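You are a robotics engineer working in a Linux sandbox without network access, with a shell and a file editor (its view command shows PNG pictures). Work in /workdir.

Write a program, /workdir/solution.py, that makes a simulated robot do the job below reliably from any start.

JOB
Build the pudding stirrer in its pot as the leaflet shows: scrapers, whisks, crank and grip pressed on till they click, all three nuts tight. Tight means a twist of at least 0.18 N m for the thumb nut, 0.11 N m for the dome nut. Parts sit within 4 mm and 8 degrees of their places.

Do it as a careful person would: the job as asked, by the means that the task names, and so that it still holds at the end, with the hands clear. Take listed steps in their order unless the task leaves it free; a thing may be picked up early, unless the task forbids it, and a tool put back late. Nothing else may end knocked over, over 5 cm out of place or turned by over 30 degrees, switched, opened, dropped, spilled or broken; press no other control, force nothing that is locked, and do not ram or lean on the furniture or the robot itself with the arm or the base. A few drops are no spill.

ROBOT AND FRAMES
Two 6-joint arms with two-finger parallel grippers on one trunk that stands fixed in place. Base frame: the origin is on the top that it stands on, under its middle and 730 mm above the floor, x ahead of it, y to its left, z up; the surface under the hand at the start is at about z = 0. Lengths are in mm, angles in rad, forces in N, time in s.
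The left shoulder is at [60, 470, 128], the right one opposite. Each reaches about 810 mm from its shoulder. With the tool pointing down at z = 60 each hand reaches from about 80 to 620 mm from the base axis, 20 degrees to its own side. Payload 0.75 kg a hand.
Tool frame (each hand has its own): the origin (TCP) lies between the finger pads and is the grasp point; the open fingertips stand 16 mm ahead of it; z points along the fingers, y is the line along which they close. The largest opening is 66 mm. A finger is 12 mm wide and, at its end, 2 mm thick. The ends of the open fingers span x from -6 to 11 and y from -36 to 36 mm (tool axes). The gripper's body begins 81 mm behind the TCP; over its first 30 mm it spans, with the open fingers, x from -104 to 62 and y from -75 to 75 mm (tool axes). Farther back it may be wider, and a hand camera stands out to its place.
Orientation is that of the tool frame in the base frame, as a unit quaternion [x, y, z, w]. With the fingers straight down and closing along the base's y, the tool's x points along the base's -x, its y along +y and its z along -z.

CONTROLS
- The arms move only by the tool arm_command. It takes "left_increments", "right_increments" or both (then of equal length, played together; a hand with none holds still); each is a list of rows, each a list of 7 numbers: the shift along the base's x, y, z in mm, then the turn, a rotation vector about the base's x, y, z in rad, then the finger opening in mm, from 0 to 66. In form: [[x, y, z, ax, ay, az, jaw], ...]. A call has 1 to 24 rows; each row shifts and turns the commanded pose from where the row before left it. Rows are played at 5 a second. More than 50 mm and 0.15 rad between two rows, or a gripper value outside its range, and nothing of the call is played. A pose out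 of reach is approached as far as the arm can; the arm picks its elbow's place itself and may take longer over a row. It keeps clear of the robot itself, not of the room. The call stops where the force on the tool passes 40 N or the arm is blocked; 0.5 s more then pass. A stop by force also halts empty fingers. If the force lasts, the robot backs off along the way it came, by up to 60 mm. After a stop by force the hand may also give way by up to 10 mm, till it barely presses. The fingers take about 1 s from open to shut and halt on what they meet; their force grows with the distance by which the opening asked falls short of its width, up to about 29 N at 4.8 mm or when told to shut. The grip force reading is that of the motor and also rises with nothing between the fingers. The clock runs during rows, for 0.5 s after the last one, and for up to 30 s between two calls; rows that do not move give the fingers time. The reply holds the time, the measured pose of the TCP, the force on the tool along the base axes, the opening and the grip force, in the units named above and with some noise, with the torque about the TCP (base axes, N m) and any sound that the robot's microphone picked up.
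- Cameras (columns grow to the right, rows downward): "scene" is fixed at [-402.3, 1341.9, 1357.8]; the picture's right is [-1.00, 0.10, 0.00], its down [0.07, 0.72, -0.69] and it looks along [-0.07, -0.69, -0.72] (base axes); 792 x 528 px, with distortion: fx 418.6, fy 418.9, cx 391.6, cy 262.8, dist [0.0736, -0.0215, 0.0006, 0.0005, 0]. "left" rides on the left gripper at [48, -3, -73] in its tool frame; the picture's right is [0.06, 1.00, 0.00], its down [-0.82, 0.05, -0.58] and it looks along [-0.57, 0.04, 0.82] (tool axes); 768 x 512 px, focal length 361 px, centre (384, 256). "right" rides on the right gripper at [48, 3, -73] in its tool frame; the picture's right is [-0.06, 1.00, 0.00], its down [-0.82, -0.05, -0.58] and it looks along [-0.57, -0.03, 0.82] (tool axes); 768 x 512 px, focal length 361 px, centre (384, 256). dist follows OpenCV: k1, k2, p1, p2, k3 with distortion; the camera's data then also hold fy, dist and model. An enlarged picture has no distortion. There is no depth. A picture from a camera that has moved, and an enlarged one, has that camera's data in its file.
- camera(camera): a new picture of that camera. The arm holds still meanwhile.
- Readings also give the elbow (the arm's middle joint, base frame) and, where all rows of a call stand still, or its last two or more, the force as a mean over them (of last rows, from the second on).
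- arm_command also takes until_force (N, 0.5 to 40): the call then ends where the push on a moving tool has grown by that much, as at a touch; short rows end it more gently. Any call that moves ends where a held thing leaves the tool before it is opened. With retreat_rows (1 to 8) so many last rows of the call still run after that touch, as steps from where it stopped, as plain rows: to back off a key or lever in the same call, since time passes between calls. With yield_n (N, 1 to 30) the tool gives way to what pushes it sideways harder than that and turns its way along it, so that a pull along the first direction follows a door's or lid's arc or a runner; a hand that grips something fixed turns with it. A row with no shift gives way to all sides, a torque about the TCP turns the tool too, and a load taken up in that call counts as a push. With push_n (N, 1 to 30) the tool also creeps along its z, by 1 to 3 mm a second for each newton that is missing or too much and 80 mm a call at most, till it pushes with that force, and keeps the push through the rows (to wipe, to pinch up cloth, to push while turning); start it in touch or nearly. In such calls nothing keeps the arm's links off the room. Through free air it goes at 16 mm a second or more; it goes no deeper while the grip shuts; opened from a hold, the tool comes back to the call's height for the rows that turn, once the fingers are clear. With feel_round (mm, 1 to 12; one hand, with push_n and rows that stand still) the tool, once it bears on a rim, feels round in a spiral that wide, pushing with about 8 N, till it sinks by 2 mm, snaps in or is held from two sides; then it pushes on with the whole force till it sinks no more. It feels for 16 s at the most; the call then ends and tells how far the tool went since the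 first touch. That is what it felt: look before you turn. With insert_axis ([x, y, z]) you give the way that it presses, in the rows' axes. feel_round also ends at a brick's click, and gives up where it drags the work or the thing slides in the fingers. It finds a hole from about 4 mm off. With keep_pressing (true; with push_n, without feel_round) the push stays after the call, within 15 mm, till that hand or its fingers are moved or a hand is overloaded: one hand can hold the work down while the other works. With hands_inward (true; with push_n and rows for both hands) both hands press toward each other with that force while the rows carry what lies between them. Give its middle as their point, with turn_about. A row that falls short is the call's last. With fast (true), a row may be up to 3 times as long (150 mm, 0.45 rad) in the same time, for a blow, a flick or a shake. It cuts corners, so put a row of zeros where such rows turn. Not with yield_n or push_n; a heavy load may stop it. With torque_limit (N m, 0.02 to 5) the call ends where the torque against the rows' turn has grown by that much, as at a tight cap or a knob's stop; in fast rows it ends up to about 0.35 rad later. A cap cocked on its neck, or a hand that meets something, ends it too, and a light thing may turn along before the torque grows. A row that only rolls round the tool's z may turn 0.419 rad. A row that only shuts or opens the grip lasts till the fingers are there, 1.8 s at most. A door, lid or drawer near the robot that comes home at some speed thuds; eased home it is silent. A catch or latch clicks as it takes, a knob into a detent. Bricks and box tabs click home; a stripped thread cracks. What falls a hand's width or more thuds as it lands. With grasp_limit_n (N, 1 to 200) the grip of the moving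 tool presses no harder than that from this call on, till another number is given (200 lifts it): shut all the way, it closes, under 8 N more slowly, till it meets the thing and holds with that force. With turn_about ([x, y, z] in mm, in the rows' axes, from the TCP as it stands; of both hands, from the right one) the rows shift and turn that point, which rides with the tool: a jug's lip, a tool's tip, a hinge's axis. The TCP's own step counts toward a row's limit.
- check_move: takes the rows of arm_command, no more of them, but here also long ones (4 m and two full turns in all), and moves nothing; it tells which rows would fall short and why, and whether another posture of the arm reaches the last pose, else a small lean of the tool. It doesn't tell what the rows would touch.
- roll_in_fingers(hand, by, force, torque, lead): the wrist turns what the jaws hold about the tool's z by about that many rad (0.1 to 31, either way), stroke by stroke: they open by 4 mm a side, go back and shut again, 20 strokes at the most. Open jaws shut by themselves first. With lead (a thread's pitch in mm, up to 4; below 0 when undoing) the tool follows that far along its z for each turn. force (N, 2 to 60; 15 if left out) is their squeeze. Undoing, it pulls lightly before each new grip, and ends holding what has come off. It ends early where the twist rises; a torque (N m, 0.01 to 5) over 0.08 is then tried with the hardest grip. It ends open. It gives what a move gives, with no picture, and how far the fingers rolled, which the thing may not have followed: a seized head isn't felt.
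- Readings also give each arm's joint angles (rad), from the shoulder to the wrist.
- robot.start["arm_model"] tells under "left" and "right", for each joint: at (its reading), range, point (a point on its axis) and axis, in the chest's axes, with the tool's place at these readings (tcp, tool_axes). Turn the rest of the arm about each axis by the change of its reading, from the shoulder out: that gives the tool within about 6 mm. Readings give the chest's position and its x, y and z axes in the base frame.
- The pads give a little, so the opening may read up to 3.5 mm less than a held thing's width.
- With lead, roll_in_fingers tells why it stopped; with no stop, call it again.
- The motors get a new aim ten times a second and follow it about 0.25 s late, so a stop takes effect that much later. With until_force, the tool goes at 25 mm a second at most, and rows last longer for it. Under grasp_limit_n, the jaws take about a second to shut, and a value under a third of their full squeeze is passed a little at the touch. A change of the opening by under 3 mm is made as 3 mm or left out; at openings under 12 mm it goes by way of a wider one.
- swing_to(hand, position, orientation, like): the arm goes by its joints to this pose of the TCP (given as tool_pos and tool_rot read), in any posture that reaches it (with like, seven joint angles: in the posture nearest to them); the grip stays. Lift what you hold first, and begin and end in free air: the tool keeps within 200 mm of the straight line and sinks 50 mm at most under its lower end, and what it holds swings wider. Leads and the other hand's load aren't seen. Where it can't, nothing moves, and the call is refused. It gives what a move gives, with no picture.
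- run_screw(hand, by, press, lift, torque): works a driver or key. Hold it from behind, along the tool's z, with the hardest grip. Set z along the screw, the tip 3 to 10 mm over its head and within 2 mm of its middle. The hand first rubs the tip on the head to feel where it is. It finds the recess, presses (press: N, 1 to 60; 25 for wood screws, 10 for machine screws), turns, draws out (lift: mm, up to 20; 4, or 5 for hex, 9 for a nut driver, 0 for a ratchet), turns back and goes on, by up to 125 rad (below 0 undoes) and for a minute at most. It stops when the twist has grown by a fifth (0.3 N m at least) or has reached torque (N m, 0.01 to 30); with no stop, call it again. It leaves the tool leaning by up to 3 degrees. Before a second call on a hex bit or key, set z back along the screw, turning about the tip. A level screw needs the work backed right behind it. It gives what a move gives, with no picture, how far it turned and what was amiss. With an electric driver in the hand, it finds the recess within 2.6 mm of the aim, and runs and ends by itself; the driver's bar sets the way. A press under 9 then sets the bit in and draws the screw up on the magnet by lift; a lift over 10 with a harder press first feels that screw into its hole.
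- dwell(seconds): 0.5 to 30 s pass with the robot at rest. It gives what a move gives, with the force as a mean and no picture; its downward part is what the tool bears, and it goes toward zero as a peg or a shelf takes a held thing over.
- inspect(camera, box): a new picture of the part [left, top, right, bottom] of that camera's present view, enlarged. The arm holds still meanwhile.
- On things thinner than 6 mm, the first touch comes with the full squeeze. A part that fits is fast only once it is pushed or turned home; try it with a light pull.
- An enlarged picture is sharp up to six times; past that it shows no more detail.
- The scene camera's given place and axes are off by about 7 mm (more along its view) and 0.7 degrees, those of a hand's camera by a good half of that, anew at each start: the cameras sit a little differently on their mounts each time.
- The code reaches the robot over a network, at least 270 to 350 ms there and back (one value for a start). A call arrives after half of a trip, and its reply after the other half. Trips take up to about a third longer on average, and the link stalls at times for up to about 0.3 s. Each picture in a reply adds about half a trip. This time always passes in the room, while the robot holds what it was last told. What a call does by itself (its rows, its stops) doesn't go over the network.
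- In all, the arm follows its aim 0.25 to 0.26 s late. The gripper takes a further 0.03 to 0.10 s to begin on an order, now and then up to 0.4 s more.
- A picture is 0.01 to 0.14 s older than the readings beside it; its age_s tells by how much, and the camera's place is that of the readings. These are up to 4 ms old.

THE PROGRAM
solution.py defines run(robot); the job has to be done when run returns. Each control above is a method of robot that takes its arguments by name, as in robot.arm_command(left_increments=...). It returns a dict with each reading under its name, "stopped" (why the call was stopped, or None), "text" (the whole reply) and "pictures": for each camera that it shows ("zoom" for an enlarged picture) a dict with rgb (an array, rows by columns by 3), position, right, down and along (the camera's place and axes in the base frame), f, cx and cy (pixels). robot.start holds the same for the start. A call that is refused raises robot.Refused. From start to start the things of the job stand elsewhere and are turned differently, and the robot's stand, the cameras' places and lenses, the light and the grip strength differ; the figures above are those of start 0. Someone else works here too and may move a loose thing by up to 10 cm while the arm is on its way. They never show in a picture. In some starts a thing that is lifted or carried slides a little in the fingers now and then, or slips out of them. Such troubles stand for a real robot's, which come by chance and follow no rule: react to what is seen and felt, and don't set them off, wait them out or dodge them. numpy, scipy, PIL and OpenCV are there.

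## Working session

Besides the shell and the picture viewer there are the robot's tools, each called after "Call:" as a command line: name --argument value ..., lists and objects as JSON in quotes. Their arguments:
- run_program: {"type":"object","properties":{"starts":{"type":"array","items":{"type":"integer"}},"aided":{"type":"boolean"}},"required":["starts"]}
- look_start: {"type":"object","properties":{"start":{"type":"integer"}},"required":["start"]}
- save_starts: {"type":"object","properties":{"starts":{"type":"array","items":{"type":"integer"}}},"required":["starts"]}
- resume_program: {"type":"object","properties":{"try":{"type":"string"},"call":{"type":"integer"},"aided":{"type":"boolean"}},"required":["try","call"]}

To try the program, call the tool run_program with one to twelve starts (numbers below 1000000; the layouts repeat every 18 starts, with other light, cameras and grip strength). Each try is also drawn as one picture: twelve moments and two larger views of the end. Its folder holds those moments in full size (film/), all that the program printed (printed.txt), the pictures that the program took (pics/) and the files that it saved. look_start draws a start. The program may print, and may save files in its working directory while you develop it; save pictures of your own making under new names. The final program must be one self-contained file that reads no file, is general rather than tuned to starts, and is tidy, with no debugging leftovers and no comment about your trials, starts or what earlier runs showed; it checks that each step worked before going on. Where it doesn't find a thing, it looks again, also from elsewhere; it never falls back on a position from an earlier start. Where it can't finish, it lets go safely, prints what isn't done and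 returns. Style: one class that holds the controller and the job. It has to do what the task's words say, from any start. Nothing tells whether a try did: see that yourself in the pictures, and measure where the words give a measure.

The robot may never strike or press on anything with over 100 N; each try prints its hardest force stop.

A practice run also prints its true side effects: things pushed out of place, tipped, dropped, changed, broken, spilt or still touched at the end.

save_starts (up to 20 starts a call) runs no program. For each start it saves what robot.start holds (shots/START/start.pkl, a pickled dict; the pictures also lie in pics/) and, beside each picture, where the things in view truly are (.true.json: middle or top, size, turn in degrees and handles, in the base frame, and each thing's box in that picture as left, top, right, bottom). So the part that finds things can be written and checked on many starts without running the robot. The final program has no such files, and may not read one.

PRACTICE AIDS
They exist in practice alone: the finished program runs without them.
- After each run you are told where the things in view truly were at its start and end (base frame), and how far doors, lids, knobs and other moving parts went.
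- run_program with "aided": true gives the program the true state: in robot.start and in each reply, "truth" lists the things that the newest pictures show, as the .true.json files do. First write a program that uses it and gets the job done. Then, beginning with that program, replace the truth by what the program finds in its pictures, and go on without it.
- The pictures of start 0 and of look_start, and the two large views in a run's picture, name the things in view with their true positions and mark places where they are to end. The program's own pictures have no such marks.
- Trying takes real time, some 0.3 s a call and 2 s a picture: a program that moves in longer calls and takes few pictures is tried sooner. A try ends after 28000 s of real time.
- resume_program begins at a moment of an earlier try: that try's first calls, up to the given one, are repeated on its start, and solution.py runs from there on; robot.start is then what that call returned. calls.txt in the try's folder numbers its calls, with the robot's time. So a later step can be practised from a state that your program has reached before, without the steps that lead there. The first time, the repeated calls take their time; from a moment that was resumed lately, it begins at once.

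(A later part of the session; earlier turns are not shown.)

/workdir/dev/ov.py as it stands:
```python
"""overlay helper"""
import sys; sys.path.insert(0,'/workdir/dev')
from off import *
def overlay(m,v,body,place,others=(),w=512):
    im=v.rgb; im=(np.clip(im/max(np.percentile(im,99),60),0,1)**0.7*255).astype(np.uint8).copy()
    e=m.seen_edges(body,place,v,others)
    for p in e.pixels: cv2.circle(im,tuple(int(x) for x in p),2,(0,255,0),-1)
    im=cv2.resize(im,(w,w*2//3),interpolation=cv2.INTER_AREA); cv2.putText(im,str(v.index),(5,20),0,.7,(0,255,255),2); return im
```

View /workdir/pics/m1.png

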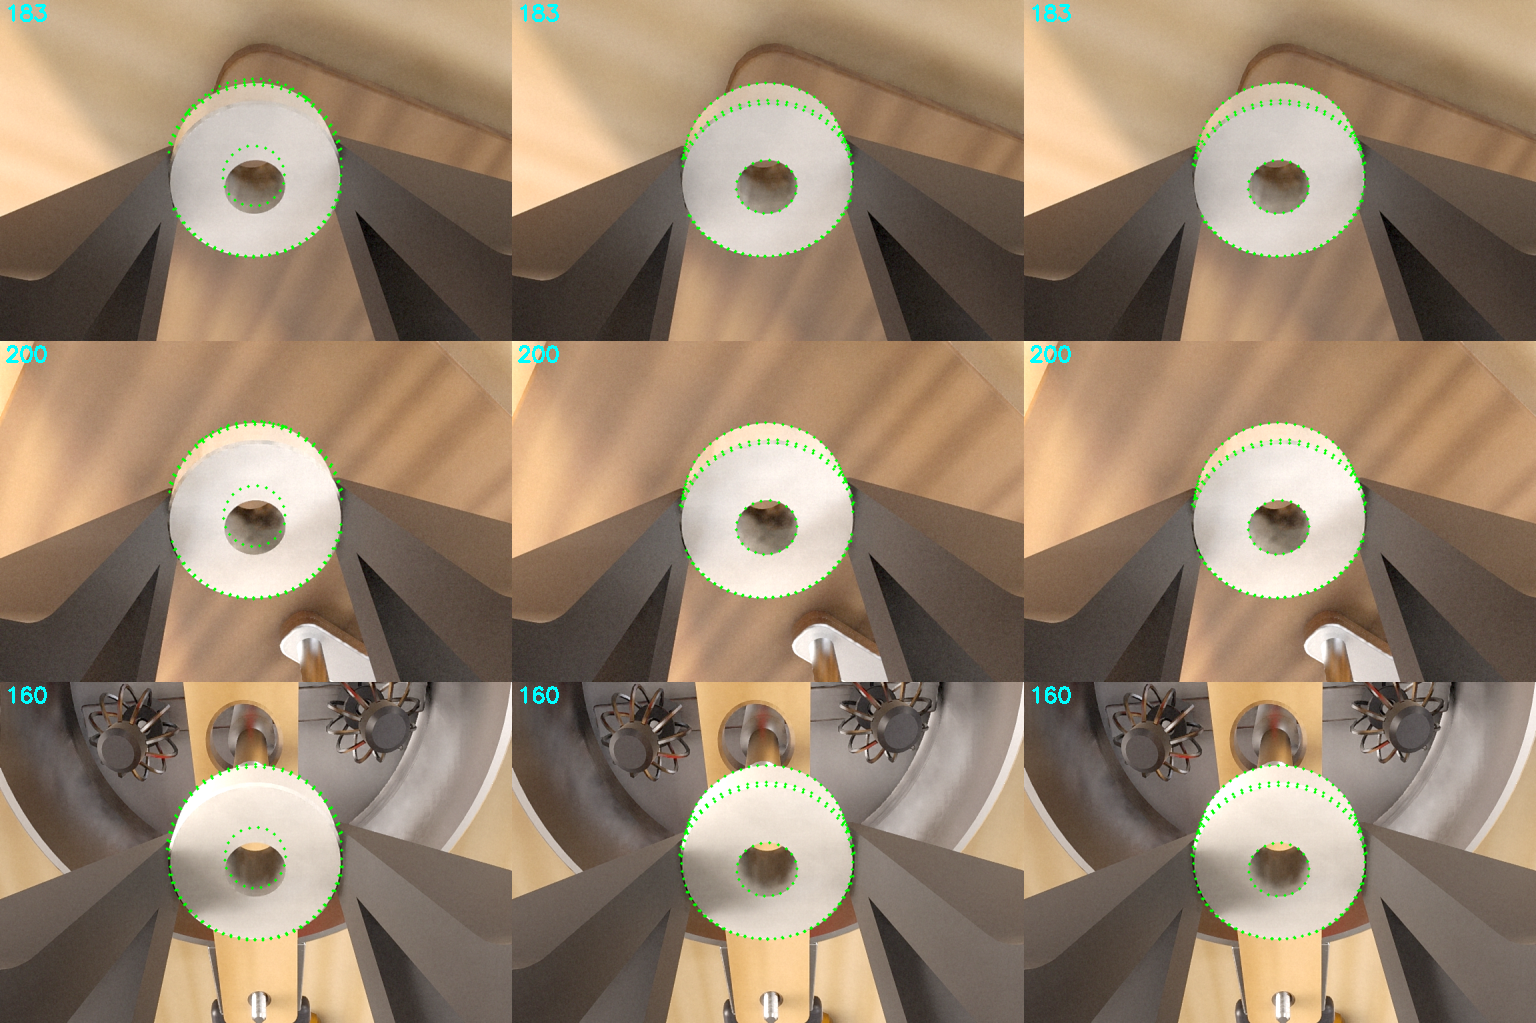

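```bash
cd /workdir; ls; wc -l src/*; cat src/60_measuring.py
```

```text
build.py
dev
pics
runs
shots
showtrue.py
solution.py
src
start0
   183 src/00_geometry.py
   147 src/10_calibration.py
   109 src/20_shapes.py
   172 src/25_parts.py
    99 src/30_fitting.py
   290 src/35_finding.py
   272 src/50_controller.py
   137 src/55_travel.py
   102 src/60_measuring.py
   114 src/62_finding.py
   264 src/65_handling.py
   288 src/70_assembly.py
   160 src/90_job.py
  2337 total

    # ------------------------------------------------------------ measuring parts

    def members(self, part):
        """A part and all that rides on it; the paddle turns freely, so it is no member of the pot."""
        return [part] + [member for other in self.parts if other.base is part and other.kind != "paddle"
                         for member in self.members(other)]

    def outline(self, part):
        """The shape of a part with its members."""
        members = self.members(part)
        return BODIES[part.kind] if len(members) == 1 else shape(
            *[moved(BODIES[member.kind], inverse(part.place) @ member.place) for member in members], spacing=2)

    def neighbours(self, part):
        """The other parts that may hide some of a part."""
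        body, members = BODIES[part.kind], self.members(part)
        return [(BODIES[other.kind], other.place) for other in self.parts if other not in members and
                norm((other.place - part.place)[:2, 3]) < 40 + 1.3 * (BODIES[other.kind].radius + body.radius)]

    def put(self, part, place):
        """Keep a new pose for a part, and move along what is fitted to it. A seat on a peg only changes in height."""
        part.place = place
        if part.base:
            seat = inverse(part.base.place) @ place
            part.seat = shift(z=(seat - part.seat)[2, 3]) @ part.seat if part.kind in PEGGED else seat
        for other in self.parts:
            if other.base is part:
                self.put(other, place @ other.seat)

    def measure(self, part, margin=12.0):
        """Look at a part from several sides; tells whether it is near the place where it was thought to be."""
        self.put(part, part.place)
        body, others, place, pot = self.outline(part), self.neighbours(part), part.place, self.the("pot")
        in_pot = norm((place - pot.place)[:2, 3]) < 70 and place[2, 3] < 60
        loose = not part.base and part is not pot
        for _ in range(3):
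            slopes, screens = ((55, 68, 80), ()) if in_pot else ((42, 58, 78), others)
            aim, views = place, self.look_at(body, place, margin, slopes, screens)
            resting = apply(aim, body.corners)[:, 2].min() < 25 or abs(afloat(part.kind, aim, self.supports)) < 3
            if not loose:
                place, score = fit_standing(part.kind, body, aim, views, others)
            elif views and resting:
                place, score = fit_shape(body, aim, views, others, 5.0)
                place, score = fit_closely(part.kind, place if score > LIKELY else aim, views, self.supports, others)
            else:
                place, score = fit_aloft(part.kind, aim, views, others)
            if score < LIKELY:
                return False
            if norm(apply(place, body.middle) - apply(aim, body.middle)) < 9:
                break
        self.put(part, facing(place, pot.place[:3, 0]) if loose and part.kind == "paddle" else place)
        return True

    def locate(self, part):
        """Measure where a part is, after a search if need be; tells how far off it was thought to be."""
        middle, before = BODIES[part.kind].middle, part.place
        found = self.measure(part)
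        if part.base and not found:
            self.locate(self.the("pot"))
            if not self.measure(part, 60.0):
                part.base = part.base if part.done else None
                raise Trouble(f"the {part.kind} is not to be seen on its seat")
        elif not found:
            self.search(part)
        return norm((apply(part.place, middle) - apply(before, middle))[:2])

    def arrive(self, hand, part, tool):
        """Travel to a pose near a part, and make sure that the part has not been moved meanwhile."""
        arm, body = self.arms[hand], self.outline(part)
        self.travel(hand, tool, rest=2)
        if arm.held:
            arm.held.place = self.tool(hand) @ arm.hold
        view = self.close_up(hand, body, part.place)
        if not view or fit_shape(body, part.place, [view], self.neighbours(part), 1.5, UNMOVED)[1] < LIKELY:
            if self.locate(part) > 1.5:
                raise Trouble(f"the {part.kind} has been moved")
            self.travel(hand, tool, rest=2)

    def measure_held(self, hand, *helpers, known=False):
        """Measure how a part sits in the fingers; tells how far off that was thought to be.

        A hold that is known from a better view is only given up for one that fits clearly better.
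        """
        arm, tool = self.arms[hand], self.tool(hand)
        part, body = arm.held, BODIES[arm.held.kind]
        part.place = tool @ arm.hold
        views = [view for view in (self.close_up(each, body, part.place, 14.0) for each in (hand, *helpers)) if view]
        tool, others = views[0].tool, self.neighbours(part)
        fits = [fit_shape(body, tool @ arm.hold, views, others, 2.5, HELD, tool)]
        for slide, pitch in product((0, 5, 10), (0, 0.2, -0.2)) if fits[0][1] < 0.48 else ():
            guess = shift(z=slide) @ about(PAD, turn(pitch * Y)) @ arm.hold
            for play, doubt in ((HELD, 0.05), (SLIPPED, 0.12)):
                place, score = fit_shape(body, tool @ guess, views, others, 4.0, play, tool)
                fits.append((place, score - doubt))
        if known:
            fits.append((tool @ arm.hold, fit_shape(body, tool @ arm.hold, views, others, 0.6, STILL, tool)[1] + 0.07))
        part.place, score = max(fits, key=lambda fit: fit[1])
        if score < 0.3:
            raise Trouble(f"the {part.kind} does not sit in the fingers as it should")
        before, arm.hold = arm.hold, inverse(tool) @ part.place
        return norm((arm.hold - before)[:3, 3])
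```

```bash
cd /workdir; cat src/25_parts.py; cat /tmp/b1.py; cat /tmp/ed.py
```

```text
# ---------------------------------------------------------------- the parts, each in its own frame
# The origin lies under the middle of the part's hole or axis, and z is up as it is fitted.

RIM, STUD, TANG, PIN, CRANK_PIN, KNOB, HUB = 80.0, 103.5, 60.0, 46.0, 59.0, 47.5, 13.3
ENDS = (1, -1)
PEGGED = ("scraper", "whisk", "thumb nut", "dome nut", "grip")
YAWS, PITCHES = np.arange(24) * np.pi / 12, (0, 0.2, -0.2, 0.45, -0.45)


def peg(radius, low, high, at=(0, 0), chamfer=1.0):
    return lathe((radius, low), (radius, high - chamfer), (radius - chamfer, high), at=at)


def segment(radius, chord, height):
    angles = np.linspace(np.arcsin(chord / radius), np.pi - np.arcsin(chord / radius), 13)
    return np.c_[radius * np.cos(angles), radius * np.sin(angles), np.full(13, height)]


def pot_pieces():
    yield from (mark(circle(radius, height), Z) for radius, height in ((81.5, RIM), (84.6, RIM), (85.5, 78.7)))
    for first, second in zip(circle(1, 0, count=24), np.roll(circle(1, 0, count=24), -1, 0)):
        stave = np.array([82.5 * first, 84.5 * first, 84.5 * second, 82.5 * second])
        yield solid(stave, stave + 79.5 * Z, drawn=False)
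    for end in ENDS:
        yield block(40, 39.5, 75.5, RIM, at=(102 * end, 0))
        yield block(13.4, 47, 68.5, 79.8, 3, (128.7 * end, 0), 2.9)
        yield peg(3, RIM, 103, (STUD * end, 0))


def paddle_pieces():
    yield from (block(153.4, 14, 0, 5), block(14, 153.4, 0, 5), peg(4.9, 70.5, 110.3, chamfer=0.6), peg(4, 110, 122.3))
    yield lathe((7.95, 5), (7.95, 66.5), (7.2, 69), (5.5, 70.5))
    for end in ENDS:
        yield block(14, 3.8, 5, 27, at=(TANG * end, 0))
        yield peg(2.95, 5, 23.5, (0, PIN * end))


WHISK_ENDS = (lathe((8, 0), (8.45, 0.5), (8.45, 20)), peg(7.5, 48, 62, chamfer=2))
BODIES = {
    "pot": shape(*pot_pieces(), spacing=2.5),
    "paddle": shape(*paddle_pieces(), spacing=2),
    "scraper": shape(block(29.8, 13.3, 0, 24, 2), block(29.8, 13.3, 24, 54.9, 2.05, bevel=2), block(34, 1.8, 2.5, 52.5),
                     mark(oblong(15, 4.8, 0), -Z)),
    "whisk": shape(*WHISK_ENDS, mark(circle(3.5, 20), Z), mark(circle(4.3, 0), -Z)),
    "bridge": shape(block(240, 32, 0, 12, 6), mark(circle(11.1, 12), Z),
                    *[mark(circle(4.3, 12, (STUD * end, 0)), Z) for end in ENDS], spacing=2),
    "bush": shape(lathe((8.65, 0), (9.85, 1.2), (9.85, 11)), lathe((16, 11), (16, 20.6), (15.6, 21)),
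                  mark(circle(5.55, 21), Z), mark(circle(5.55, 1), -Z)),
    "thumb nut": shape(lathe((13.3, 0), (13.3, 13.9)), mark(circle(3.3, 13.9), Z), mark(circle(3.3, 0), -Z)),
    "lid": shape(solid(segment(86.3, 18, 5.5), segment(86.3, 18, 7.4)), solid(segment(79, 19, 0), segment(79, 19, 5.5)),
                 lathe((8.3, 7.4), (8.3, 11.2), at=(0, KNOB)), peg(11, 11.2, 23.5, (0, KNOB), 2.1), spacing=2),
    "crank": shape(lathe((12, 0), (12, HUB)), mark(circle(5.4, HUB), Z), block(63, 16, 0, 7.8, 6.5, (36.5, 0), 0.8),
                   peg(4, 7.8, 33.9, (CRANK_PIN, 0), 1.2)),
    "dome nut": shape(lathe((12.8, 0), (12.8, 13), (11, 17), (7.5, 18.9), (3.5, 19.8), (0.3, 20)),
                      mark(circle(5.3, 0), -Z), mark(circle(4.3, 1), -Z)),
    "grip": shape(lathe((11, 0), (11, 27.2)), lathe((11, 27.2), (13.5, 33.5), (12, 40.8), (5.9, 43.8)),
                  mark(circle(5.3, 0), -Z)),
    "narrow board": shape(block(260, 310, 0, 10, 12), spacing=3),
    "wide board": shape(block(280, 310, 0, 10, 12), spacing=3),
}
BOARDS = ("narrow board", "wide board")


BULKS = dict(BODIES, whisk=shape(*WHISK_ENDS, lathe((8.5, 17), (15, 26), (17.4, 35), (15, 44), (8.5, 52))))
TABLE, LEAFLET = shape(block(2000, 3000, -50, 0), spacing=100), shape(block(440, 330, 0, 30), spacing=5)
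WALL_BEHIND_LEAFLET = shape(block(200, 3000, 0, 1000, at=(168, 0)), spacing=100)
ARM_FOOT = shape(lathe((100, 0), (100, 25)), lathe((65, 0), (65, 150)), spacing=5)
TRUNK = shape(lathe((52, 0), (52, 110), at=(20, 5)), lathe((25, 0), (25, 330), at=(-15, 5)), spacing=5)
POT_ROOM = shape(lathe((86, 0), (86, RIM)), block(272, 48, 66, 103), spacing=5)
POT_SHADOW = shape(lathe((86, 0), (86, RIM)), block(272, 48, 0, 103), spacing=5)
POT_TOPS = (shape(lathe((86, 0), (86, RIM + 2)), spacing=5), shape(block(170, 32, 0, RIM + 12), spacing=5))

# width: between the pads, held from above. top, side, bottom: the height on the part that the pads' middle takes
# when the fingers come from there. clear: how far over its seat it is carried. entry: how far over its seat it meets
# its peg or rim. symmetry: 0 for a round part.
KINDS = {name: SimpleNamespace(**dict(zip(("width", "top", "side", "bottom", "clear", "entry", "symmetry"), sizes)))
         for name, *sizes in (
             ("pot", None, None, None, None, None, None, 2),
             ("paddle", 10, 85, None, None, 105, 79, 2),
             ("scraper", 13, 40, 13, 8, 78, 22, 2),
             ("whisk", 15, 57.5, 9, 8, 78, 18.5, 0),
             ("bridge", 32, 6.5, None, None, 66, 47, 2),
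             ("bush", 32, 16.8, 16, 3.5, 62, 46, 0),
             ("thumb nut", 27, 7.5, 7, 6, 35, 11, 0),
             ("lid", 22, 16, None, None, 62, 12, 1),
             ("crank", 24, 7.5, None, None, 45, 25, 1),
             ("dome nut", 26, 7.5, 7, 4, 35, 12, 0),
             ("grip", 27, 33, 9, 6, 48, 26, 0))}

# count: how many there are. tilts: in degrees, at which it can lie.
# tint: what its red, green and blue are weighed by, so that it comes out at about 1 against its surroundings.
PLAIN, GREY, BLACK, WHITE = (0, 0, 0), (-0.8, 0, 1.3), (-0.7, -1.3, 1.3), (-0.8, 0, 1.5)
RED, BRASS, BEECH = (1.2, -1.2, 0), (0, 1.6, -1.6), (0, 7.6, -5.9)
LOOKS = {name: SimpleNamespace(count=count, tilts=tilts, tint=np.float32(tint))
         for name, count, tilts, tint in (
             ("narrow board", 1, [0], PLAIN),
             ("wide board", 1, [0], PLAIN),
             ("pot", 1, [0], PLAIN),
             ("paddle", 1, [0], GREY),
             ("bridge", 1, [0], PLAIN),
             ("lid", 2, [0], PLAIN),
             ("crank", 1, [0], GREY),
             ("scraper", 2, [0, 90, 180], RED),
             ("thumb nut", 2, [0, 90], BRASS),
             ("bush", 1, [0, 90, 180], WHITE),
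             ("dome nut", 1, [0, 90, 180], BLACK),
             ("whisk", 2, [0, 90, 108], BLACK),
             ("grip", 1, [0, 86], BEECH))}


def holds(kind, way, pitch=0.0, height=None):
    """Tool poses on a part, in its frame, with the fingers coming from its top, side or bottom."""
    sizes = KINDS[kind]
    if getattr(sizes, way) is None:
        return []
    pad = (0, KNOB * (kind == "lid"), height or getattr(sizes, way))
    if kind in ("scraper", "bridge", "crank"):
        yaws = YAWS[::6] if way == "side" else YAWS[::12]
    else:
        yaws = YAWS
    leans = {"top": [0], "side": [np.pi / 2, -np.pi / 2], "bottom": [np.pi]}[way]
    on_tool = PAD * (0, 0, 1) if way == "top" and kind.endswith("nut") else PAD
    return [tool_pose(pad, yaw, lean + pitch) @ pose(-on_tool) for yaw in yaws for lean in leans]


def turned(kind, seats):
    """Seats, each in all the turns that look alike for this kind of part."""
    count = KINDS[kind].symmetry or 16
    return [seat @ turn(2 * np.pi * k / count * Z) for seat in seats for k in range(count)]


def squeezed(kind, hold):
    """A part's pose on the tool once the pads have turned it square to them and drawn it to their middle."""
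    if kind in ("scraper", "bridge"):
        face = max(hold[:3, :2].T, key=lambda axis: abs(axis[1]))
        hold = about(PAD, swing(face, np.sign(face[1]) * Y)) @ hold
    else:
        hold = about(PAD, swing(hold[:3, 2], hold[:3, 2] * (1, 0, 1))) @ hold
    return shift(y=-apply(hold, (0, KNOB * (kind == "lid"), 0))[1]) @ hold


def span_between(kind, hold, depth=18.0):
    """How wide a part is between the pads, down to some depth, given its pose on the tool."""
    points = apply(hold, BULKS[kind].points)
    near = (np.abs(points - (PAD[0], 0, depth - 16)) < (9, OPEN / 2, 16)).all(1)
    return 2 * np.abs(points[near, 1]).max() if near.any() else 0.0


# ---------------------------------------------------------------- the gripper, in the tool's frame

PAD, TIP, PAD_GIVE = np.array([4.5, 0.0, 11.0]), np.array([5.5, 0.0, 16.0]), 1.3
NUT_DEPTH = 19.5
FINGER = ((-72, -20, 20, 7.5, 28), (-50, -28.5, 29.5, 6.9, 28), (-20, -16, 19, 3.8, 21), (0, -7, 13, 1.7, 10.5),
          (16, 0, 10, 0, 2))


@lru_cache(maxsize=None)
def fingers(opening):
    """The two fingers and their rail."""
    pair = [solid(*[oblong(x1 - x0, y1 - y0, z, at=((x0 + x1) / 2, end * (opening + y0 + y1) / 2))
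                    for z, x0, x1, y0, y1 in FINGER]) for end in ENDS]
    return shape(*pair, block(42, 152, -102, -72))


HOUSING = shape(block(70, 152, -103, -90), block(42, 20, -93, -71, at=(41, 0)), block(80, 66, -235, -100, at=(-5, 0)),
                solid(oblong(76, 56, -137, at=(-75, 0)), oblong(76, 56, -112, at=(-75, 0)),
                      oblong(14, 56, -92, at=(-99, 0))), spacing=3)
ROLLING_HAND = shape(lathe((56, -72), (56, -50), (22, 16)), lathe((84, -103), (84, -71)),
                     lathe((118, -137), (118, -92)), lathe((58, -235), (58, -137)), spacing=4)
ARM_LINK = shape(block(70, 80, -30, FOREARM), spacing=8)


import sys; sys.path.insert(0,'/workdir/dev')
from ov import *
m=module(); ims=[]
for run,i,p0 in (('runs/051_start1015',183,None),('runs/051_start1015',200,None),('runs/051_start1009',None,None)):
    V=pviews(m,run)
    if i is None:
        F=[f for f in fits(run,'bush',1)]; print(F); i=[f for f in F if f[4]>10][0][1][0]
    v=V[i]; body=m.BODIES['bush']
    hold0=m.inverse(m.holds('bush','top')[0])
    out=[]
    for pitch in (-0.3,-0.2,-0.1,0,0.1,0.2,0.3):
        h=m.about(m.PAD,m.turn(pitch*m.Y))@hold0
        for play in (m.HELD,(2.5,1.2,1.5,0.02,0.01,0.06)):
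            p,s=m._fit(body,v.tool@h,[v],(),2.5,play,v.tool); H=m.inverse(v.tool)@p
            out.append((s,p)); print(i,pitch,'%.2f'%s,H[:3,3],'pitch %.1f'%np.degrees(np.arctan2(H[0,2],-H[2,2])))
    ims+=[overlay(m,v,body,out[6][1]),overlay(m,v,body,out[7][1]),overlay(m,v,body,max(out,key=lambda x:x[0])[1])]
montage(ims,3,'pics/m1.png')
import re
def sub(f,a,b,n=1):
    s=open('/workdir/'+f).read(); assert s.count(a)>=1,(f,a); assert n==0 or s.count(a)==n,(f,a,s.count(a)); open('/workdir/'+f,'w').write(s.replace(a,b))
```

```bash
cd /workdir; cat src/30_fitting.py src/35_finding.py
```

```text
# ---------------------------------------------------------------- fitting shapes to pictures

# How far a pose may be off: three shifts, then three turns.
LOOSE, STANDING = (20, 20, 20, 0.5, 0.5, 0.5), (10, 10, 1.5, 0.015, 0.015, 0.2)
UNMOVED, THREADED = (1, 1, 1, 0.02, 0.02, 0.02), (2, 2, 1, 0.005, 0.005, 0.001)
HELD, STILL = (2.5, 1.2, 1.5, 0.02, 0.12, 0.06), (0.1, 0.1, 0.1, 0.002, 0.002, 0.002)
RESTING, SLIPPED = (10, 10, 4, 0.2, 0.2, 0.2), (3, 2, 3, 0.15, 0.25, 0.1)
LIKELY, SURE = 0.38, 0.55


def prepared(view):
    """The picture as smoothed log brightness, and the edge strength that stands out from its grain."""
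    if not hasattr(view, "tones"):
        view.tones = cv2.GaussianBlur(np.log(view.rgb.astype(np.float32) + 20), (0, 0), 1.0)
        view.grain = max(3.0 * np.median(norm(np.diff(view.tones[::4], axis=1))), 0.02)
    return view.tones


def sample(image, pixels):
    pixels = pixels.astype(np.float32)
    return cv2.remap(image, pixels[..., 0], pixels[..., 1], cv2.INTER_LINEAR, borderMode=cv2.BORDER_REPLICATE)


def seen_edges(body, place, view, others=(), most=350):
    """The edge points of a placed body that a picture shows, with their pixels and normals there."""
    eye = view.pose[:3, 3]
    own_eye = apply(inverse(place), eye)
    facing = np.einsum("nkj,nj->nk", body.normals, own_eye - body.points) > 0
    chosen = np.flatnonzero((facing[:, 0] != facing[:, 1]) | (facing[:, 0] & body.sharp))
    pixels = project(view, apply(place, body.points[chosen]))
    chosen = chosen[((pixels > 3) & (pixels < PICTURE - 4)).all(1)]
    chosen = chosen[::len(chosen) // most + 1]
    for other, there in ((body, place), *others, *view.fingers):
        back = inverse(there)
        chosen = chosen[~hidden_by(other, apply(back @ place, body.points[chosen]), apply(back, eye))]
    points = apply(place, body.points[chosen])
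    pixels = project(view, points)
    along = project(view, points + 0.1 * body.tangents[chosen] @ place[:3, :3].T) - pixels
    scale = view.f / np.maximum(apply(inverse(view.pose), points)[:, 2], 1.0)
    return SimpleNamespace(points=points, pixels=pixels, normals=unit(along)[:, ::-1] * (1, -1),
                           weights=body.lengths[chosen] * norm(along) / (0.1 * scale))


def edge_candidates(view, edges, span):
    """Offsets and strengths of the picture's edges across each edge point."""
    steps = np.arange(-span, span + 1.0)
    across = edges.pixels[:, None] + steps[:, None] * edges.normals[:, None]
    aside = edges.normals[:, None, ::-1] * (2.0, -2.0)
    profile = sum(sample(prepared(view), across + side * aside) for side in (-1, 0, 1)) / 3
    slope = norm(profile[:, 2:] - profile[:, :-2]) / 2
    before, here, after = slope[:, :-2], slope[:, 1:-1], slope[:, 2:]
    peak = (here > before) & (here >= after)
    offsets = steps[2:-2] + peak * 0.5 * (after - before) / np.maximum(2 * here - before - after, 1e-9)
    return offsets, peak * here ** 2 / (here ** 2 + view.grain ** 2)


def fit_shape(body, place, views, others=(), reach=3.0, play=LOOSE, axes=None):
    """Refine a pose on the pictures' edges; returns it with the share of edges that agree.

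    play is how far the pose is expected to be off, along and about the given axes. Each
    picture may also slide a little, for what the calibration leaves over.
    """
    axes = np.eye(3) if axes is None else axes[:3, :3]
    stiffness = np.r_[1 / np.array(play, float) ** 2, np.full(2 * len(views), 1 / 0.25 ** 2)]
    total, score = np.zeros(len(stiffness)), 0.0
    for width in [reach / 1.8 ** k for k in range(9) if reach / 1.8 ** k > 0.3] + [0.22, 0.18]:
        middle, blocks = apply(place, body.middle), []
        for k, view in enumerate(views):
            edges = seen_edges(body, place, view, others)
            if len(edges.points) < 5:
                continue
            sight = edges.points - view.pose[:3, 3]
            normal = unit(np.cross(sight, edges.normals[:, ::-1] * (1, -1) @ view.pose[:3, :2].T))
            normal *= np.sign((normal * (edges.normals @ view.pose[:3, :2].T)).sum(1))[:, None]
            per_mm = ((project(view, edges.points + 0.1 * normal) - edges.pixels) * edges.normals).sum(1) / 0.1
            spread = np.maximum(width, 0.9 / per_mm)
            offsets, strengths = edge_candidates(view, edges, int(np.median(per_mm * (2.5 * spread + 0.6))) + 3)
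            rows = np.zeros((len(normal), len(total)))
            rows[:, :6] = np.c_[normal @ axes, np.cross(edges.points - middle, normal) @ axes]
            rows[:, 6 + 2 * k:8 + 2 * k] = edges.normals
            blocks.append((rows, offsets / per_mm[:, None], strengths, spread, edges.weights / edges.weights.sum()))
        if not blocks:
            return place, 0.0
        total_before, step = np.r_[total[:6], np.zeros(len(total) - 6)], np.r_[np.zeros(6), total[6:]]
        for _ in range(4):
            system, pull, scores = np.diag(stiffness), -stiffness * total_before, []
            for rows, offsets, strengths, spread, weights in blocks:
                likely = strengths * np.exp(-0.5 * ((offsets - (rows @ step)[:, None]) / spread[:, None]) ** 2)
                best = likely.argmax(1)[:, None]
                likely, offset = (np.take_along_axis(values, best, 1)[:, 0] for values in (likely, offsets))
                weight = 40 * weights * likely / (likely + 0.25) / spread ** 2
                system, pull = system + rows.T @ (rows * weight[:, None]), pull + rows.T @ (weight * offset)
                scores.append(weights @ likely)
            step, score = np.linalg.solve(system, pull), np.sum(scores) / len(views)
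        total = total_before + step
        place = pose(axes @ step[:3]) @ about(middle, turn(axes @ step[3:6])) @ place
    return place, score


# ---------------------------------------------------------------- finding shapes

CELL, LAYER, LAYERS = 2.5, 5.0, 28
BRIDGE_STAND = 18


def shown(view, points, screens, margin=25):
    """Which points a picture shows from steeply above, past the fingers and other screening bodies."""
    eye, pixels = view.pose[:3, 3], project(view, points)
    seen = ((pixels > margin) & (pixels < PICTURE - margin)).all(1) & (unit(eye - points)[:, 2] > 0.72)
    for body, place in (*view.fingers, *screens):
        back = inverse(place)
        seen[seen] = ~hidden_by(body, apply(back, points[seen]), apply(back, eye))
    return seen


def crests(tones, grain, spread):
    """A picture's edges, blurred a little, as complex numbers: their strength, and twice the angle of their normal."""
    edges = ((cv2.Sobel(tones, -1, 1, 0, scale=1 / 8) + 1j * cv2.Sobel(tones, -1, 0, 1, scale=1 / 8)) ** 2).sum(2)
    strength, angle = np.abs(edges), np.angle(edges) / 2
    here, across = np.dstack(np.indices(edges.shape)[::-1]), np.dstack([np.cos(angle), np.sin(angle)])
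    edges *= (strength > sample(strength, here + across)) & (strength > sample(strength, here - across))
    return ndimage.gaussian_filter(2.2 * spread * edges / (strength + grain ** 2), spread)


def tints(view, pixels):
    """By how much some pixels are lighter than their surroundings, as logarithms of red, green and blue."""
    step = round(4 * view.f / FOCAL)
    if not hasattr(view, "around"):
        coarse = np.ascontiguousarray(view.rgb[step // 2::step, step // 2::step])
        view.around = cv2.medianBlur(coarse, 21).astype(np.float32)
    here = np.maximum(np.exp(sample(prepared(view), pixels)) - 20, 0)
    return np.log((here + 4) / (sample(view.around, pixels / step - 0.5) + 4))


def laid_flat(view, screens):
    """A picture laid flat on the table round the spot under the camera: its weight there, its edges and its tints."""
    half, eye = 160, view.pose[:3, 3]
    plane = pose((*(eye[:2] - half * CELL), 0)) @ np.diag([CELL / 2, CELL / 2, 1, 1])
    pixels = project(view, apply(plane, np.mgrid[:4 * half, :4 * half, :1].T[0])).clip(-9, 999)
    coarse = apply(plane, np.mgrid[:half // 2, :half // 2, :1].T.reshape(-1, 3) * 8 + (3, 3, 12))
    seen = ndimage.binary_erosion(shown(view, coarse, screens, 3).reshape(half // 2, -1))
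    weight = (seen * unit(eye - coarse)[:, 2].reshape(seen.shape) ** 4).repeat(4, 0).repeat(4, 1).astype(np.float32)
    edges = crests(sample(prepared(view), pixels), 1.5 * view.grain, 1.4)[::2, ::2]
    edges -= ndimage.gaussian_filter(edges * weight, 7) / (ndimage.gaussian_filter(weight, 7) + 0.001)
    return np.dstack([np.ones_like(weight), edges.real, edges.imag, tints(view, pixels[::2, ::2])]) * weight[..., None]


def evidence(views, spots, screens):
    """The level edges and the tints that pictures agree on round some spots, in fiftieths, for each layer of height."""
    low = spots[:, :2].min(0) - 40
    size = np.ceil((spots[:, :2].max(0) + 40 - low) / CELL).astype(int)
    flats, layers = [laid_flat(view, screens) for view in views], []
    for layer in range(LAYERS):
        sums = np.zeros((size[1], size[0], 6), np.float32)
        for flat, eye in zip(flats, (view.pose[:3, 3] for view in views)):
            scale = eye[2] / (eye[2] - layer * LAYER)
            warp = np.c_[scale * np.eye(2), scale * (low - eye[:2]) / CELL + len(flat) / 2]
            sums += cv2.warpAffine(flat, warp, tuple(size), flags=cv2.INTER_LINEAR | cv2.WARP_INVERSE_MAP)
        layers.append(np.round(50 * sums[..., 1:] / (sums[..., :1] + 0.15)).clip(-127, 127).astype(np.int8))
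    return SimpleNamespace(low=low, views=views, screens=screens, layers=layers)


def stencil(body, rest):
    """Evenly spread points on the edges that a resting body shows from above, and the headings of their normals."""
    view = SimpleNamespace(pose=shift(z=1500) @ turn(np.pi * X), f=1500.0, centre=PICTURE / 2, fingers=[])
    edges = seen_edges(body, rest, view, most=2000)
    order = np.argsort(np.arctan2(*edges.points[:, :2].T))
    shares = np.cumsum(edges.weights[order])
    count = int(np.clip(shares[-1] / 4, 30, 90))
    chosen = order[np.searchsorted(shares, (np.arange(count) + 0.5) / count * shares[-1])]
    return edges.points[chosen], -np.arctan2(edges.normals[chosen, 1], edges.normals[chosen, 0])


@lru_cache(maxsize=None)
def core(kind):
    """Some points well inside a part."""
    body = BODIES[kind]
    points = np.random.default_rng(0).uniform(body.low, body.high, (3000, 3))
    return points[np.argsort(-np.minimum(depth_inside(body, points), 2.5), kind="stable")[:24]]


def rests(kind, supports):
    """The ways in which a part can lie with its middle over the origin: pairs of a pose and the yaws to turn it by."""
    body, symmetry = BULKS[kind], KINDS[kind].symmetry if kind in KINDS else 2
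    heights = {0} if kind == "pot" else {round(support.high[2]) for support, _ in supports}
    for tilt, height in product(LOOKS[kind].tilts, sorted(heights | {BRIDGE_STAND * (kind == "bridge")})):
        period = 2 * np.pi if tilt % 180 else symmetry and 2 * np.pi / symmetry
        for roll in (0, np.pi / 2) if symmetry and tilt % 180 else (0,):
            tilted = turn(np.radians(tilt) * X) @ turn(roll * Z)
            yield (shift(*-apply(tilted, body.middle)[:2], height - apply(tilted, body.corners)[:, 2].min()) @ tilted,
                   np.linspace(0, period, int(period * body.radius / 5.5) + 1, endpoint=False))


def matches(field, kind, supports):
    """The poses of a part that agree best with the evidence, best first."""
    body, tint = BODIES[kind], LOOKS[kind].tint
    pad, (rows, columns) = int(body.radius / CELL) + 2, field.layers[0].shape[:2]

    @lru_cache(maxsize=None)
    def votes(layer, sector):
        values = (0.4 * np.clip(field.layers[layer][..., 2:] @ tint, -25, 50) if sector is None
                  else field.layers[layer][..., :2] @ np.float32(level(np.pi * sector / 6)[:2]))
        return np.pad(np.round(values).clip(-127, 127).astype(np.int8), pad)

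    def mean_vote(points, sectors):
        total = np.zeros((rows, columns), np.int16)
        for (x, y, z), sector in zip(np.round(points / (CELL, CELL, LAYER)).astype(int), sectors):
            total += votes(min(z, LAYERS - 1), sector)[pad + y:pad + y + rows, pad + x:pad + x + columns]
        return total / np.float32(len(points))

    best, which, places = np.zeros((rows, columns)), np.zeros((rows, columns), int), []
    for rest, yaws in rests(kind, supports):
        outline, normals = stencil(body, rest)
        for yaw in yaws:
            score = (mean_vote(apply(turn(yaw * Z), outline), np.round((normals + yaw) * 12 / np.pi).astype(int) % 12)
                     + mean_vote(apply(turn(yaw * Z) @ rest, core(kind)), [None] * len(core(kind))))
            which[score > best] = len(places)
            best = np.maximum(best, score)
            places.append(turn(yaw * Z) @ rest)
    peaks = np.argwhere((best == ndimage.maximum_filter(best, 11)) & (best > 0))
    return [shift(*field.low + CELL * np.array([column, row])) @ places[which[row, column]]
            for row, column in peaks[np.argsort(-best[tuple(peaks.T)])[:100]]]


def sweep(body, guesses, views, others=()):
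    """The best few of many guesses at a pose, each shifted sideways to where the pictures' edges agree most."""
    middles = np.array([apply(guess, body.middle) for guess in guesses])
    spot, steps = middles.mean(0), np.array(list(product(np.arange(-14, 15, 2), np.arange(-14, 15, 2), [0])))
    maps, offsets, found, best = [], [], [], []
    for view in views:
        scale, centre = view.f / norm(spot - view.pose[:3, 3]), project(view, spot)
        span, step = 1.5 * (body.radius + norm(middles - spot).max() + 15) * scale, max(scale / 2, 1.0)
        window = centre + np.mgrid[-span:span:step, -span:span:step].T
        edges = crests(sample(prepared(view), window), view.grain * step ** 0.5, max(1.2 * scale / step, 1.2))
        edges *= ((window >= 0) & (window < PICTURE)).all(2)
        maps.append((np.dstack([edges.real, edges.imag]), step))
        offsets.append(project(view, spot + steps) - centre - window[0, 0])
    for guess in guesses:
        scores = np.zeros(len(steps))
        for view, (picture, step), offset in zip(views, maps, offsets):
            edges = seen_edges(body, guess, view, others, most=int(np.clip(4 * body.radius, 120, 350)))
            if len(edges.points) > 4:
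                angles = 2 * np.arctan2(*edges.normals.T[::-1])
                weights = np.c_[np.cos(angles), np.sin(angles)] * edges.weights[:, None] / edges.weights.sum()
                scores += np.tensordot(sample(picture, (edges.pixels + offset[:, None]) / step), weights)
        found.append((scores.max(), pose(steps[scores.argmax()]) @ guess))
    for _, guess in sorted(found, key=lambda item: -item[0]):
        if len(best) < 4 and all(np.abs(guess - other)[:3, :3].max() > 8 / max(body.radius, 23) for other in best):
            best.append(guess)
    return best


def fit_standing(kind, body, place, views, others):
    """Fit an upright part, with all that rides on it; where that is in doubt, it may have been turned further."""
    fits = [fit_shape(body, place, views, others, 5.0, STANDING)]
    if views and fits[0][1] < SURE:
        far = np.pi if kind == "crank" else 0.4 * bool(KINDS[kind].symmetry)
        turns = [place @ turn(yaw * Z) for yaw in np.arange(-far, far + 0.01, 2.5 / body.radius)]
        fits += [fit_shape(body, guess, views, others, 2.0, STANDING) for guess in sweep(body, turns, views, others)]
    return max(fits, key=lambda fit: fit[1])


def in_sight(body, place, views, others):
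    """What a match counts for: less than 1 where other bodies would hide over half of a body's edges."""
    left, whole = (sum(seen_edges(body, place, view, each).weights.sum() for view in views) for each in (others, ()))
    return min(2 * left / max(whole, 1), 1)


def askew(kind, place, views, others, rises, most):
    """The likeliest poses of a part that has come to rest tilted, higher or lower than it is placed."""
    body, twists = BODIES[kind], (0, 0.17, -0.17) if KINDS[kind].symmetry else (0,)
    tips = [angle * level(yaw) for angle in np.arange(0, most, 0.28)
            for yaw in np.linspace(0, 2 * np.pi, int(22 * np.sin(angle)) + 1, endpoint=False)]
    return sweep(body, [shift(z=rise) @ about(apply(place, body.middle), turn(tip) @ turn(twist * Z)) @ place
                        for tip, twist, rise in product(tips, twists, rises)], views, others)


def fit_aloft(kind, place, views, others):
    """Fit a part that has been let go of on other parts."""
    body = BODIES[kind]
    fits = [fit_shape(body, place, views, others, 5.0)]
    if views and fits[0][1] < SURE:
        fits += [fit_shape(body, guess, views, others, 2.5)
                 for guess in askew(kind, place, views, others, (0, 6, -6), 0.9)]
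    return max(((place, match * in_sight(body, place, views, others)) for place, match in fits), key=lambda fit: fit[1])


def colour_score(kind, place, views):
    """How well the pictures show a part's colour where it is placed, up to 1."""
    inside = apply(place, core(kind))
    return np.mean([np.clip(tints(view, project(view, inside)[None]) @ LOOKS[kind].tint, -0.5, 1) for view in views])


def overlaps(kind, place, others):
    """Whether a placed part would lie within one of some other placed bodies."""
    inside = apply(place, core(kind))
    return any((depth_inside(body, apply(inverse(there), inside)) > -4).mean() > 0.2 for body, there in others)


def floor(supports, points):
    """The height of the support under each of some points."""
    points = points * (1, 1, 0) + 2 * Z
    return np.max([np.where(depth_inside(body, apply(inverse(place), points)) > 0, body.high[2], 0.0)
                   for body, place in supports], axis=0)


def afloat(kind, place, supports):
    """How far a placed part is over its supports."""
    points = apply(place, BULKS[kind].corners)
    return (points[:, 2] - floor(supports, points)).min()


def fit_resting(kind, guess, views, supports, others):
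    """Fit a loose part. Its match is that of its edges, as far as others leave them in sight; its score also
    counts its colour and how it is borne."""
    place, match = fit_shape(BODIES[kind], guess, views, others, 3.5, RESTING)
    match *= in_sight(BODIES[kind], place, views, others) if others else 1
    unborne = abs(afloat(kind, place, supports)) - (12 if kind == "bridge" else 4)
    score = match + 0.4 * colour_score(kind, place, views) - np.clip(0.04 * unborne, 0, 0.2)
    return SimpleNamespace(kind=kind, place=place, match=match, score=score)


def fit_loose(kind, place, views, supports, others=()):
    """Fit a part that may lie otherwise than guessed; of a whisk, just one of the dark ends may have been matched."""
    def best(guesses):
        finds = [fit_resting(kind, guess, views, supports, others) for guess in guesses]
        return max(finds, key=lambda find: find.score)

    spot = apply(place, BODIES[kind].middle)
    if len(LOOKS[kind].tilts) == 1:
        return best([place] + [place @ turn(np.pi / 2 * Z)] * (kind == "paddle"))
    lying = [shift(*spot[:2]) @ turn(yaw * Z) @ rest for rest, yaws in rests(kind, supports) for yaw in yaws
             if abs(apply(rest, BODIES[kind].middle)[2] - spot[2]) < 45]
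    find = best([place, about(spot, turn(np.pi * Z)) @ place, *sweep(BODIES[kind], lying, views)])
    if kind == "whisk" and find.match < SURE and abs(find.place[2, 2]) < 0.5:
        return best([find.place, find.place @ shift(z=45), find.place @ shift(z=-45),
                     *(about(apply(find.place, end * Z), turn(np.pi * Z)) @ find.place for end in (10, 55))])
    return find


def slot_score(place, views):
    """A scraper's ends look alike but for the slot: whether the pictures show that where it is placed."""
    points = apply(place, np.outer((-11, -10, 10, 11, -4, -2, 2, 4), X))
    reds = [sample(prepared(view), project(view, points)[None])[0, :, 0] for view in views
            if unit(place[:3, 3] - view.pose[:3, 3]) @ place[:3, 2] > 0.25]
    return np.clip(np.mean([red[:4] - red[4:] for red in reds]) - 0.09, -0.08, 0.1) if reds else 0.0


def fit_closely(kind, place, views, supports, others):
    """Fit a loose part to enlarged pictures; it may also lie end for end, or askew on something."""
    finds, tilts = [fit_loose(kind, place, views, supports, others)], LOOKS[kind].tilts
    flips = [np.radians(tilt) for tilt in tilts if tilt % 180 == 0 and len(tilts) > 1]
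    for flip, tip in product(flips, (0 * Z, 0.4 * Z, -0.4 * Z, 0.25 * X, -0.25 * X)):
        guess = finds[0].place @ about(BODIES[kind].middle, turn(flip * Y) @ turn(tip))
        finds.append(fit_resting(kind, guess, views, supports, others))
    find = max(finds, key=lambda find: find.score)
    if flips and find.match < SURE and colour_score(kind, find.place, views) > 0.15:
        finds += [fit_resting(kind, guess, views, supports, others)
                  for guess in askew(kind, find.place, views, others, (0, 4), np.pi)]
    find = max(finds, key=lambda find: find.score + 0.01 * find.place[:3, 2] @ place[:3, 2]
               + (slot_score(find.place, views) if kind == "scraper" else 0))
    return find.place, min(find.match, 0.3 + 2 * colour_score(kind, find.place, views)) if flips else find.match


def candidates(field, kinds, supports, others=()):
    """Where parts of some kinds may lie, apart from each other and from some placed bodies; best first."""
    finds, kept = [], []
    for kind in kinds:
        places = [place for place in matches(field, kind, supports) if not overlaps(kind, place, others)]
        for place in places[:9 if len(LOOKS[kind].tilts) > 1 else 4]:
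            middle = apply(place, BODIES[kind].middle)
            views = sorted((view for view in field.views if shown(view, middle[None], field.screens)[0]),
                           key=lambda view: norm(view.pose[:3, 3] - middle))[:8 if kind in BOARDS else 4]
            finds += [fit_loose(kind, place, views, supports)] if views else []
    for find in sorted(finds, key=lambda find: -find.score):
        if not overlaps(find.kind, find.place, [*others, *((BULKS[each.kind], each.place) for each in kept)]):
            kept.append(find)
    return kept


def levelling(feet):
    """The motion that brings some points of a nearly level plane to z = 0."""
    slope_x, slope_y, height = np.linalg.lstsq(np.c_[feet[:, :2], np.ones(len(feet))], feet[:, 2], rcond=None)[0]
    return swing((-slope_x, -slope_y, 1), Z) @ shift(z=-height)


def facing(place, direction):
    """Of the two poses of a part that looks the same after half a turn, the one whose x is nearer to a direction."""
    return place if place[:3, 0] @ direction > 0 else place @ turn(np.pi * Z)
```

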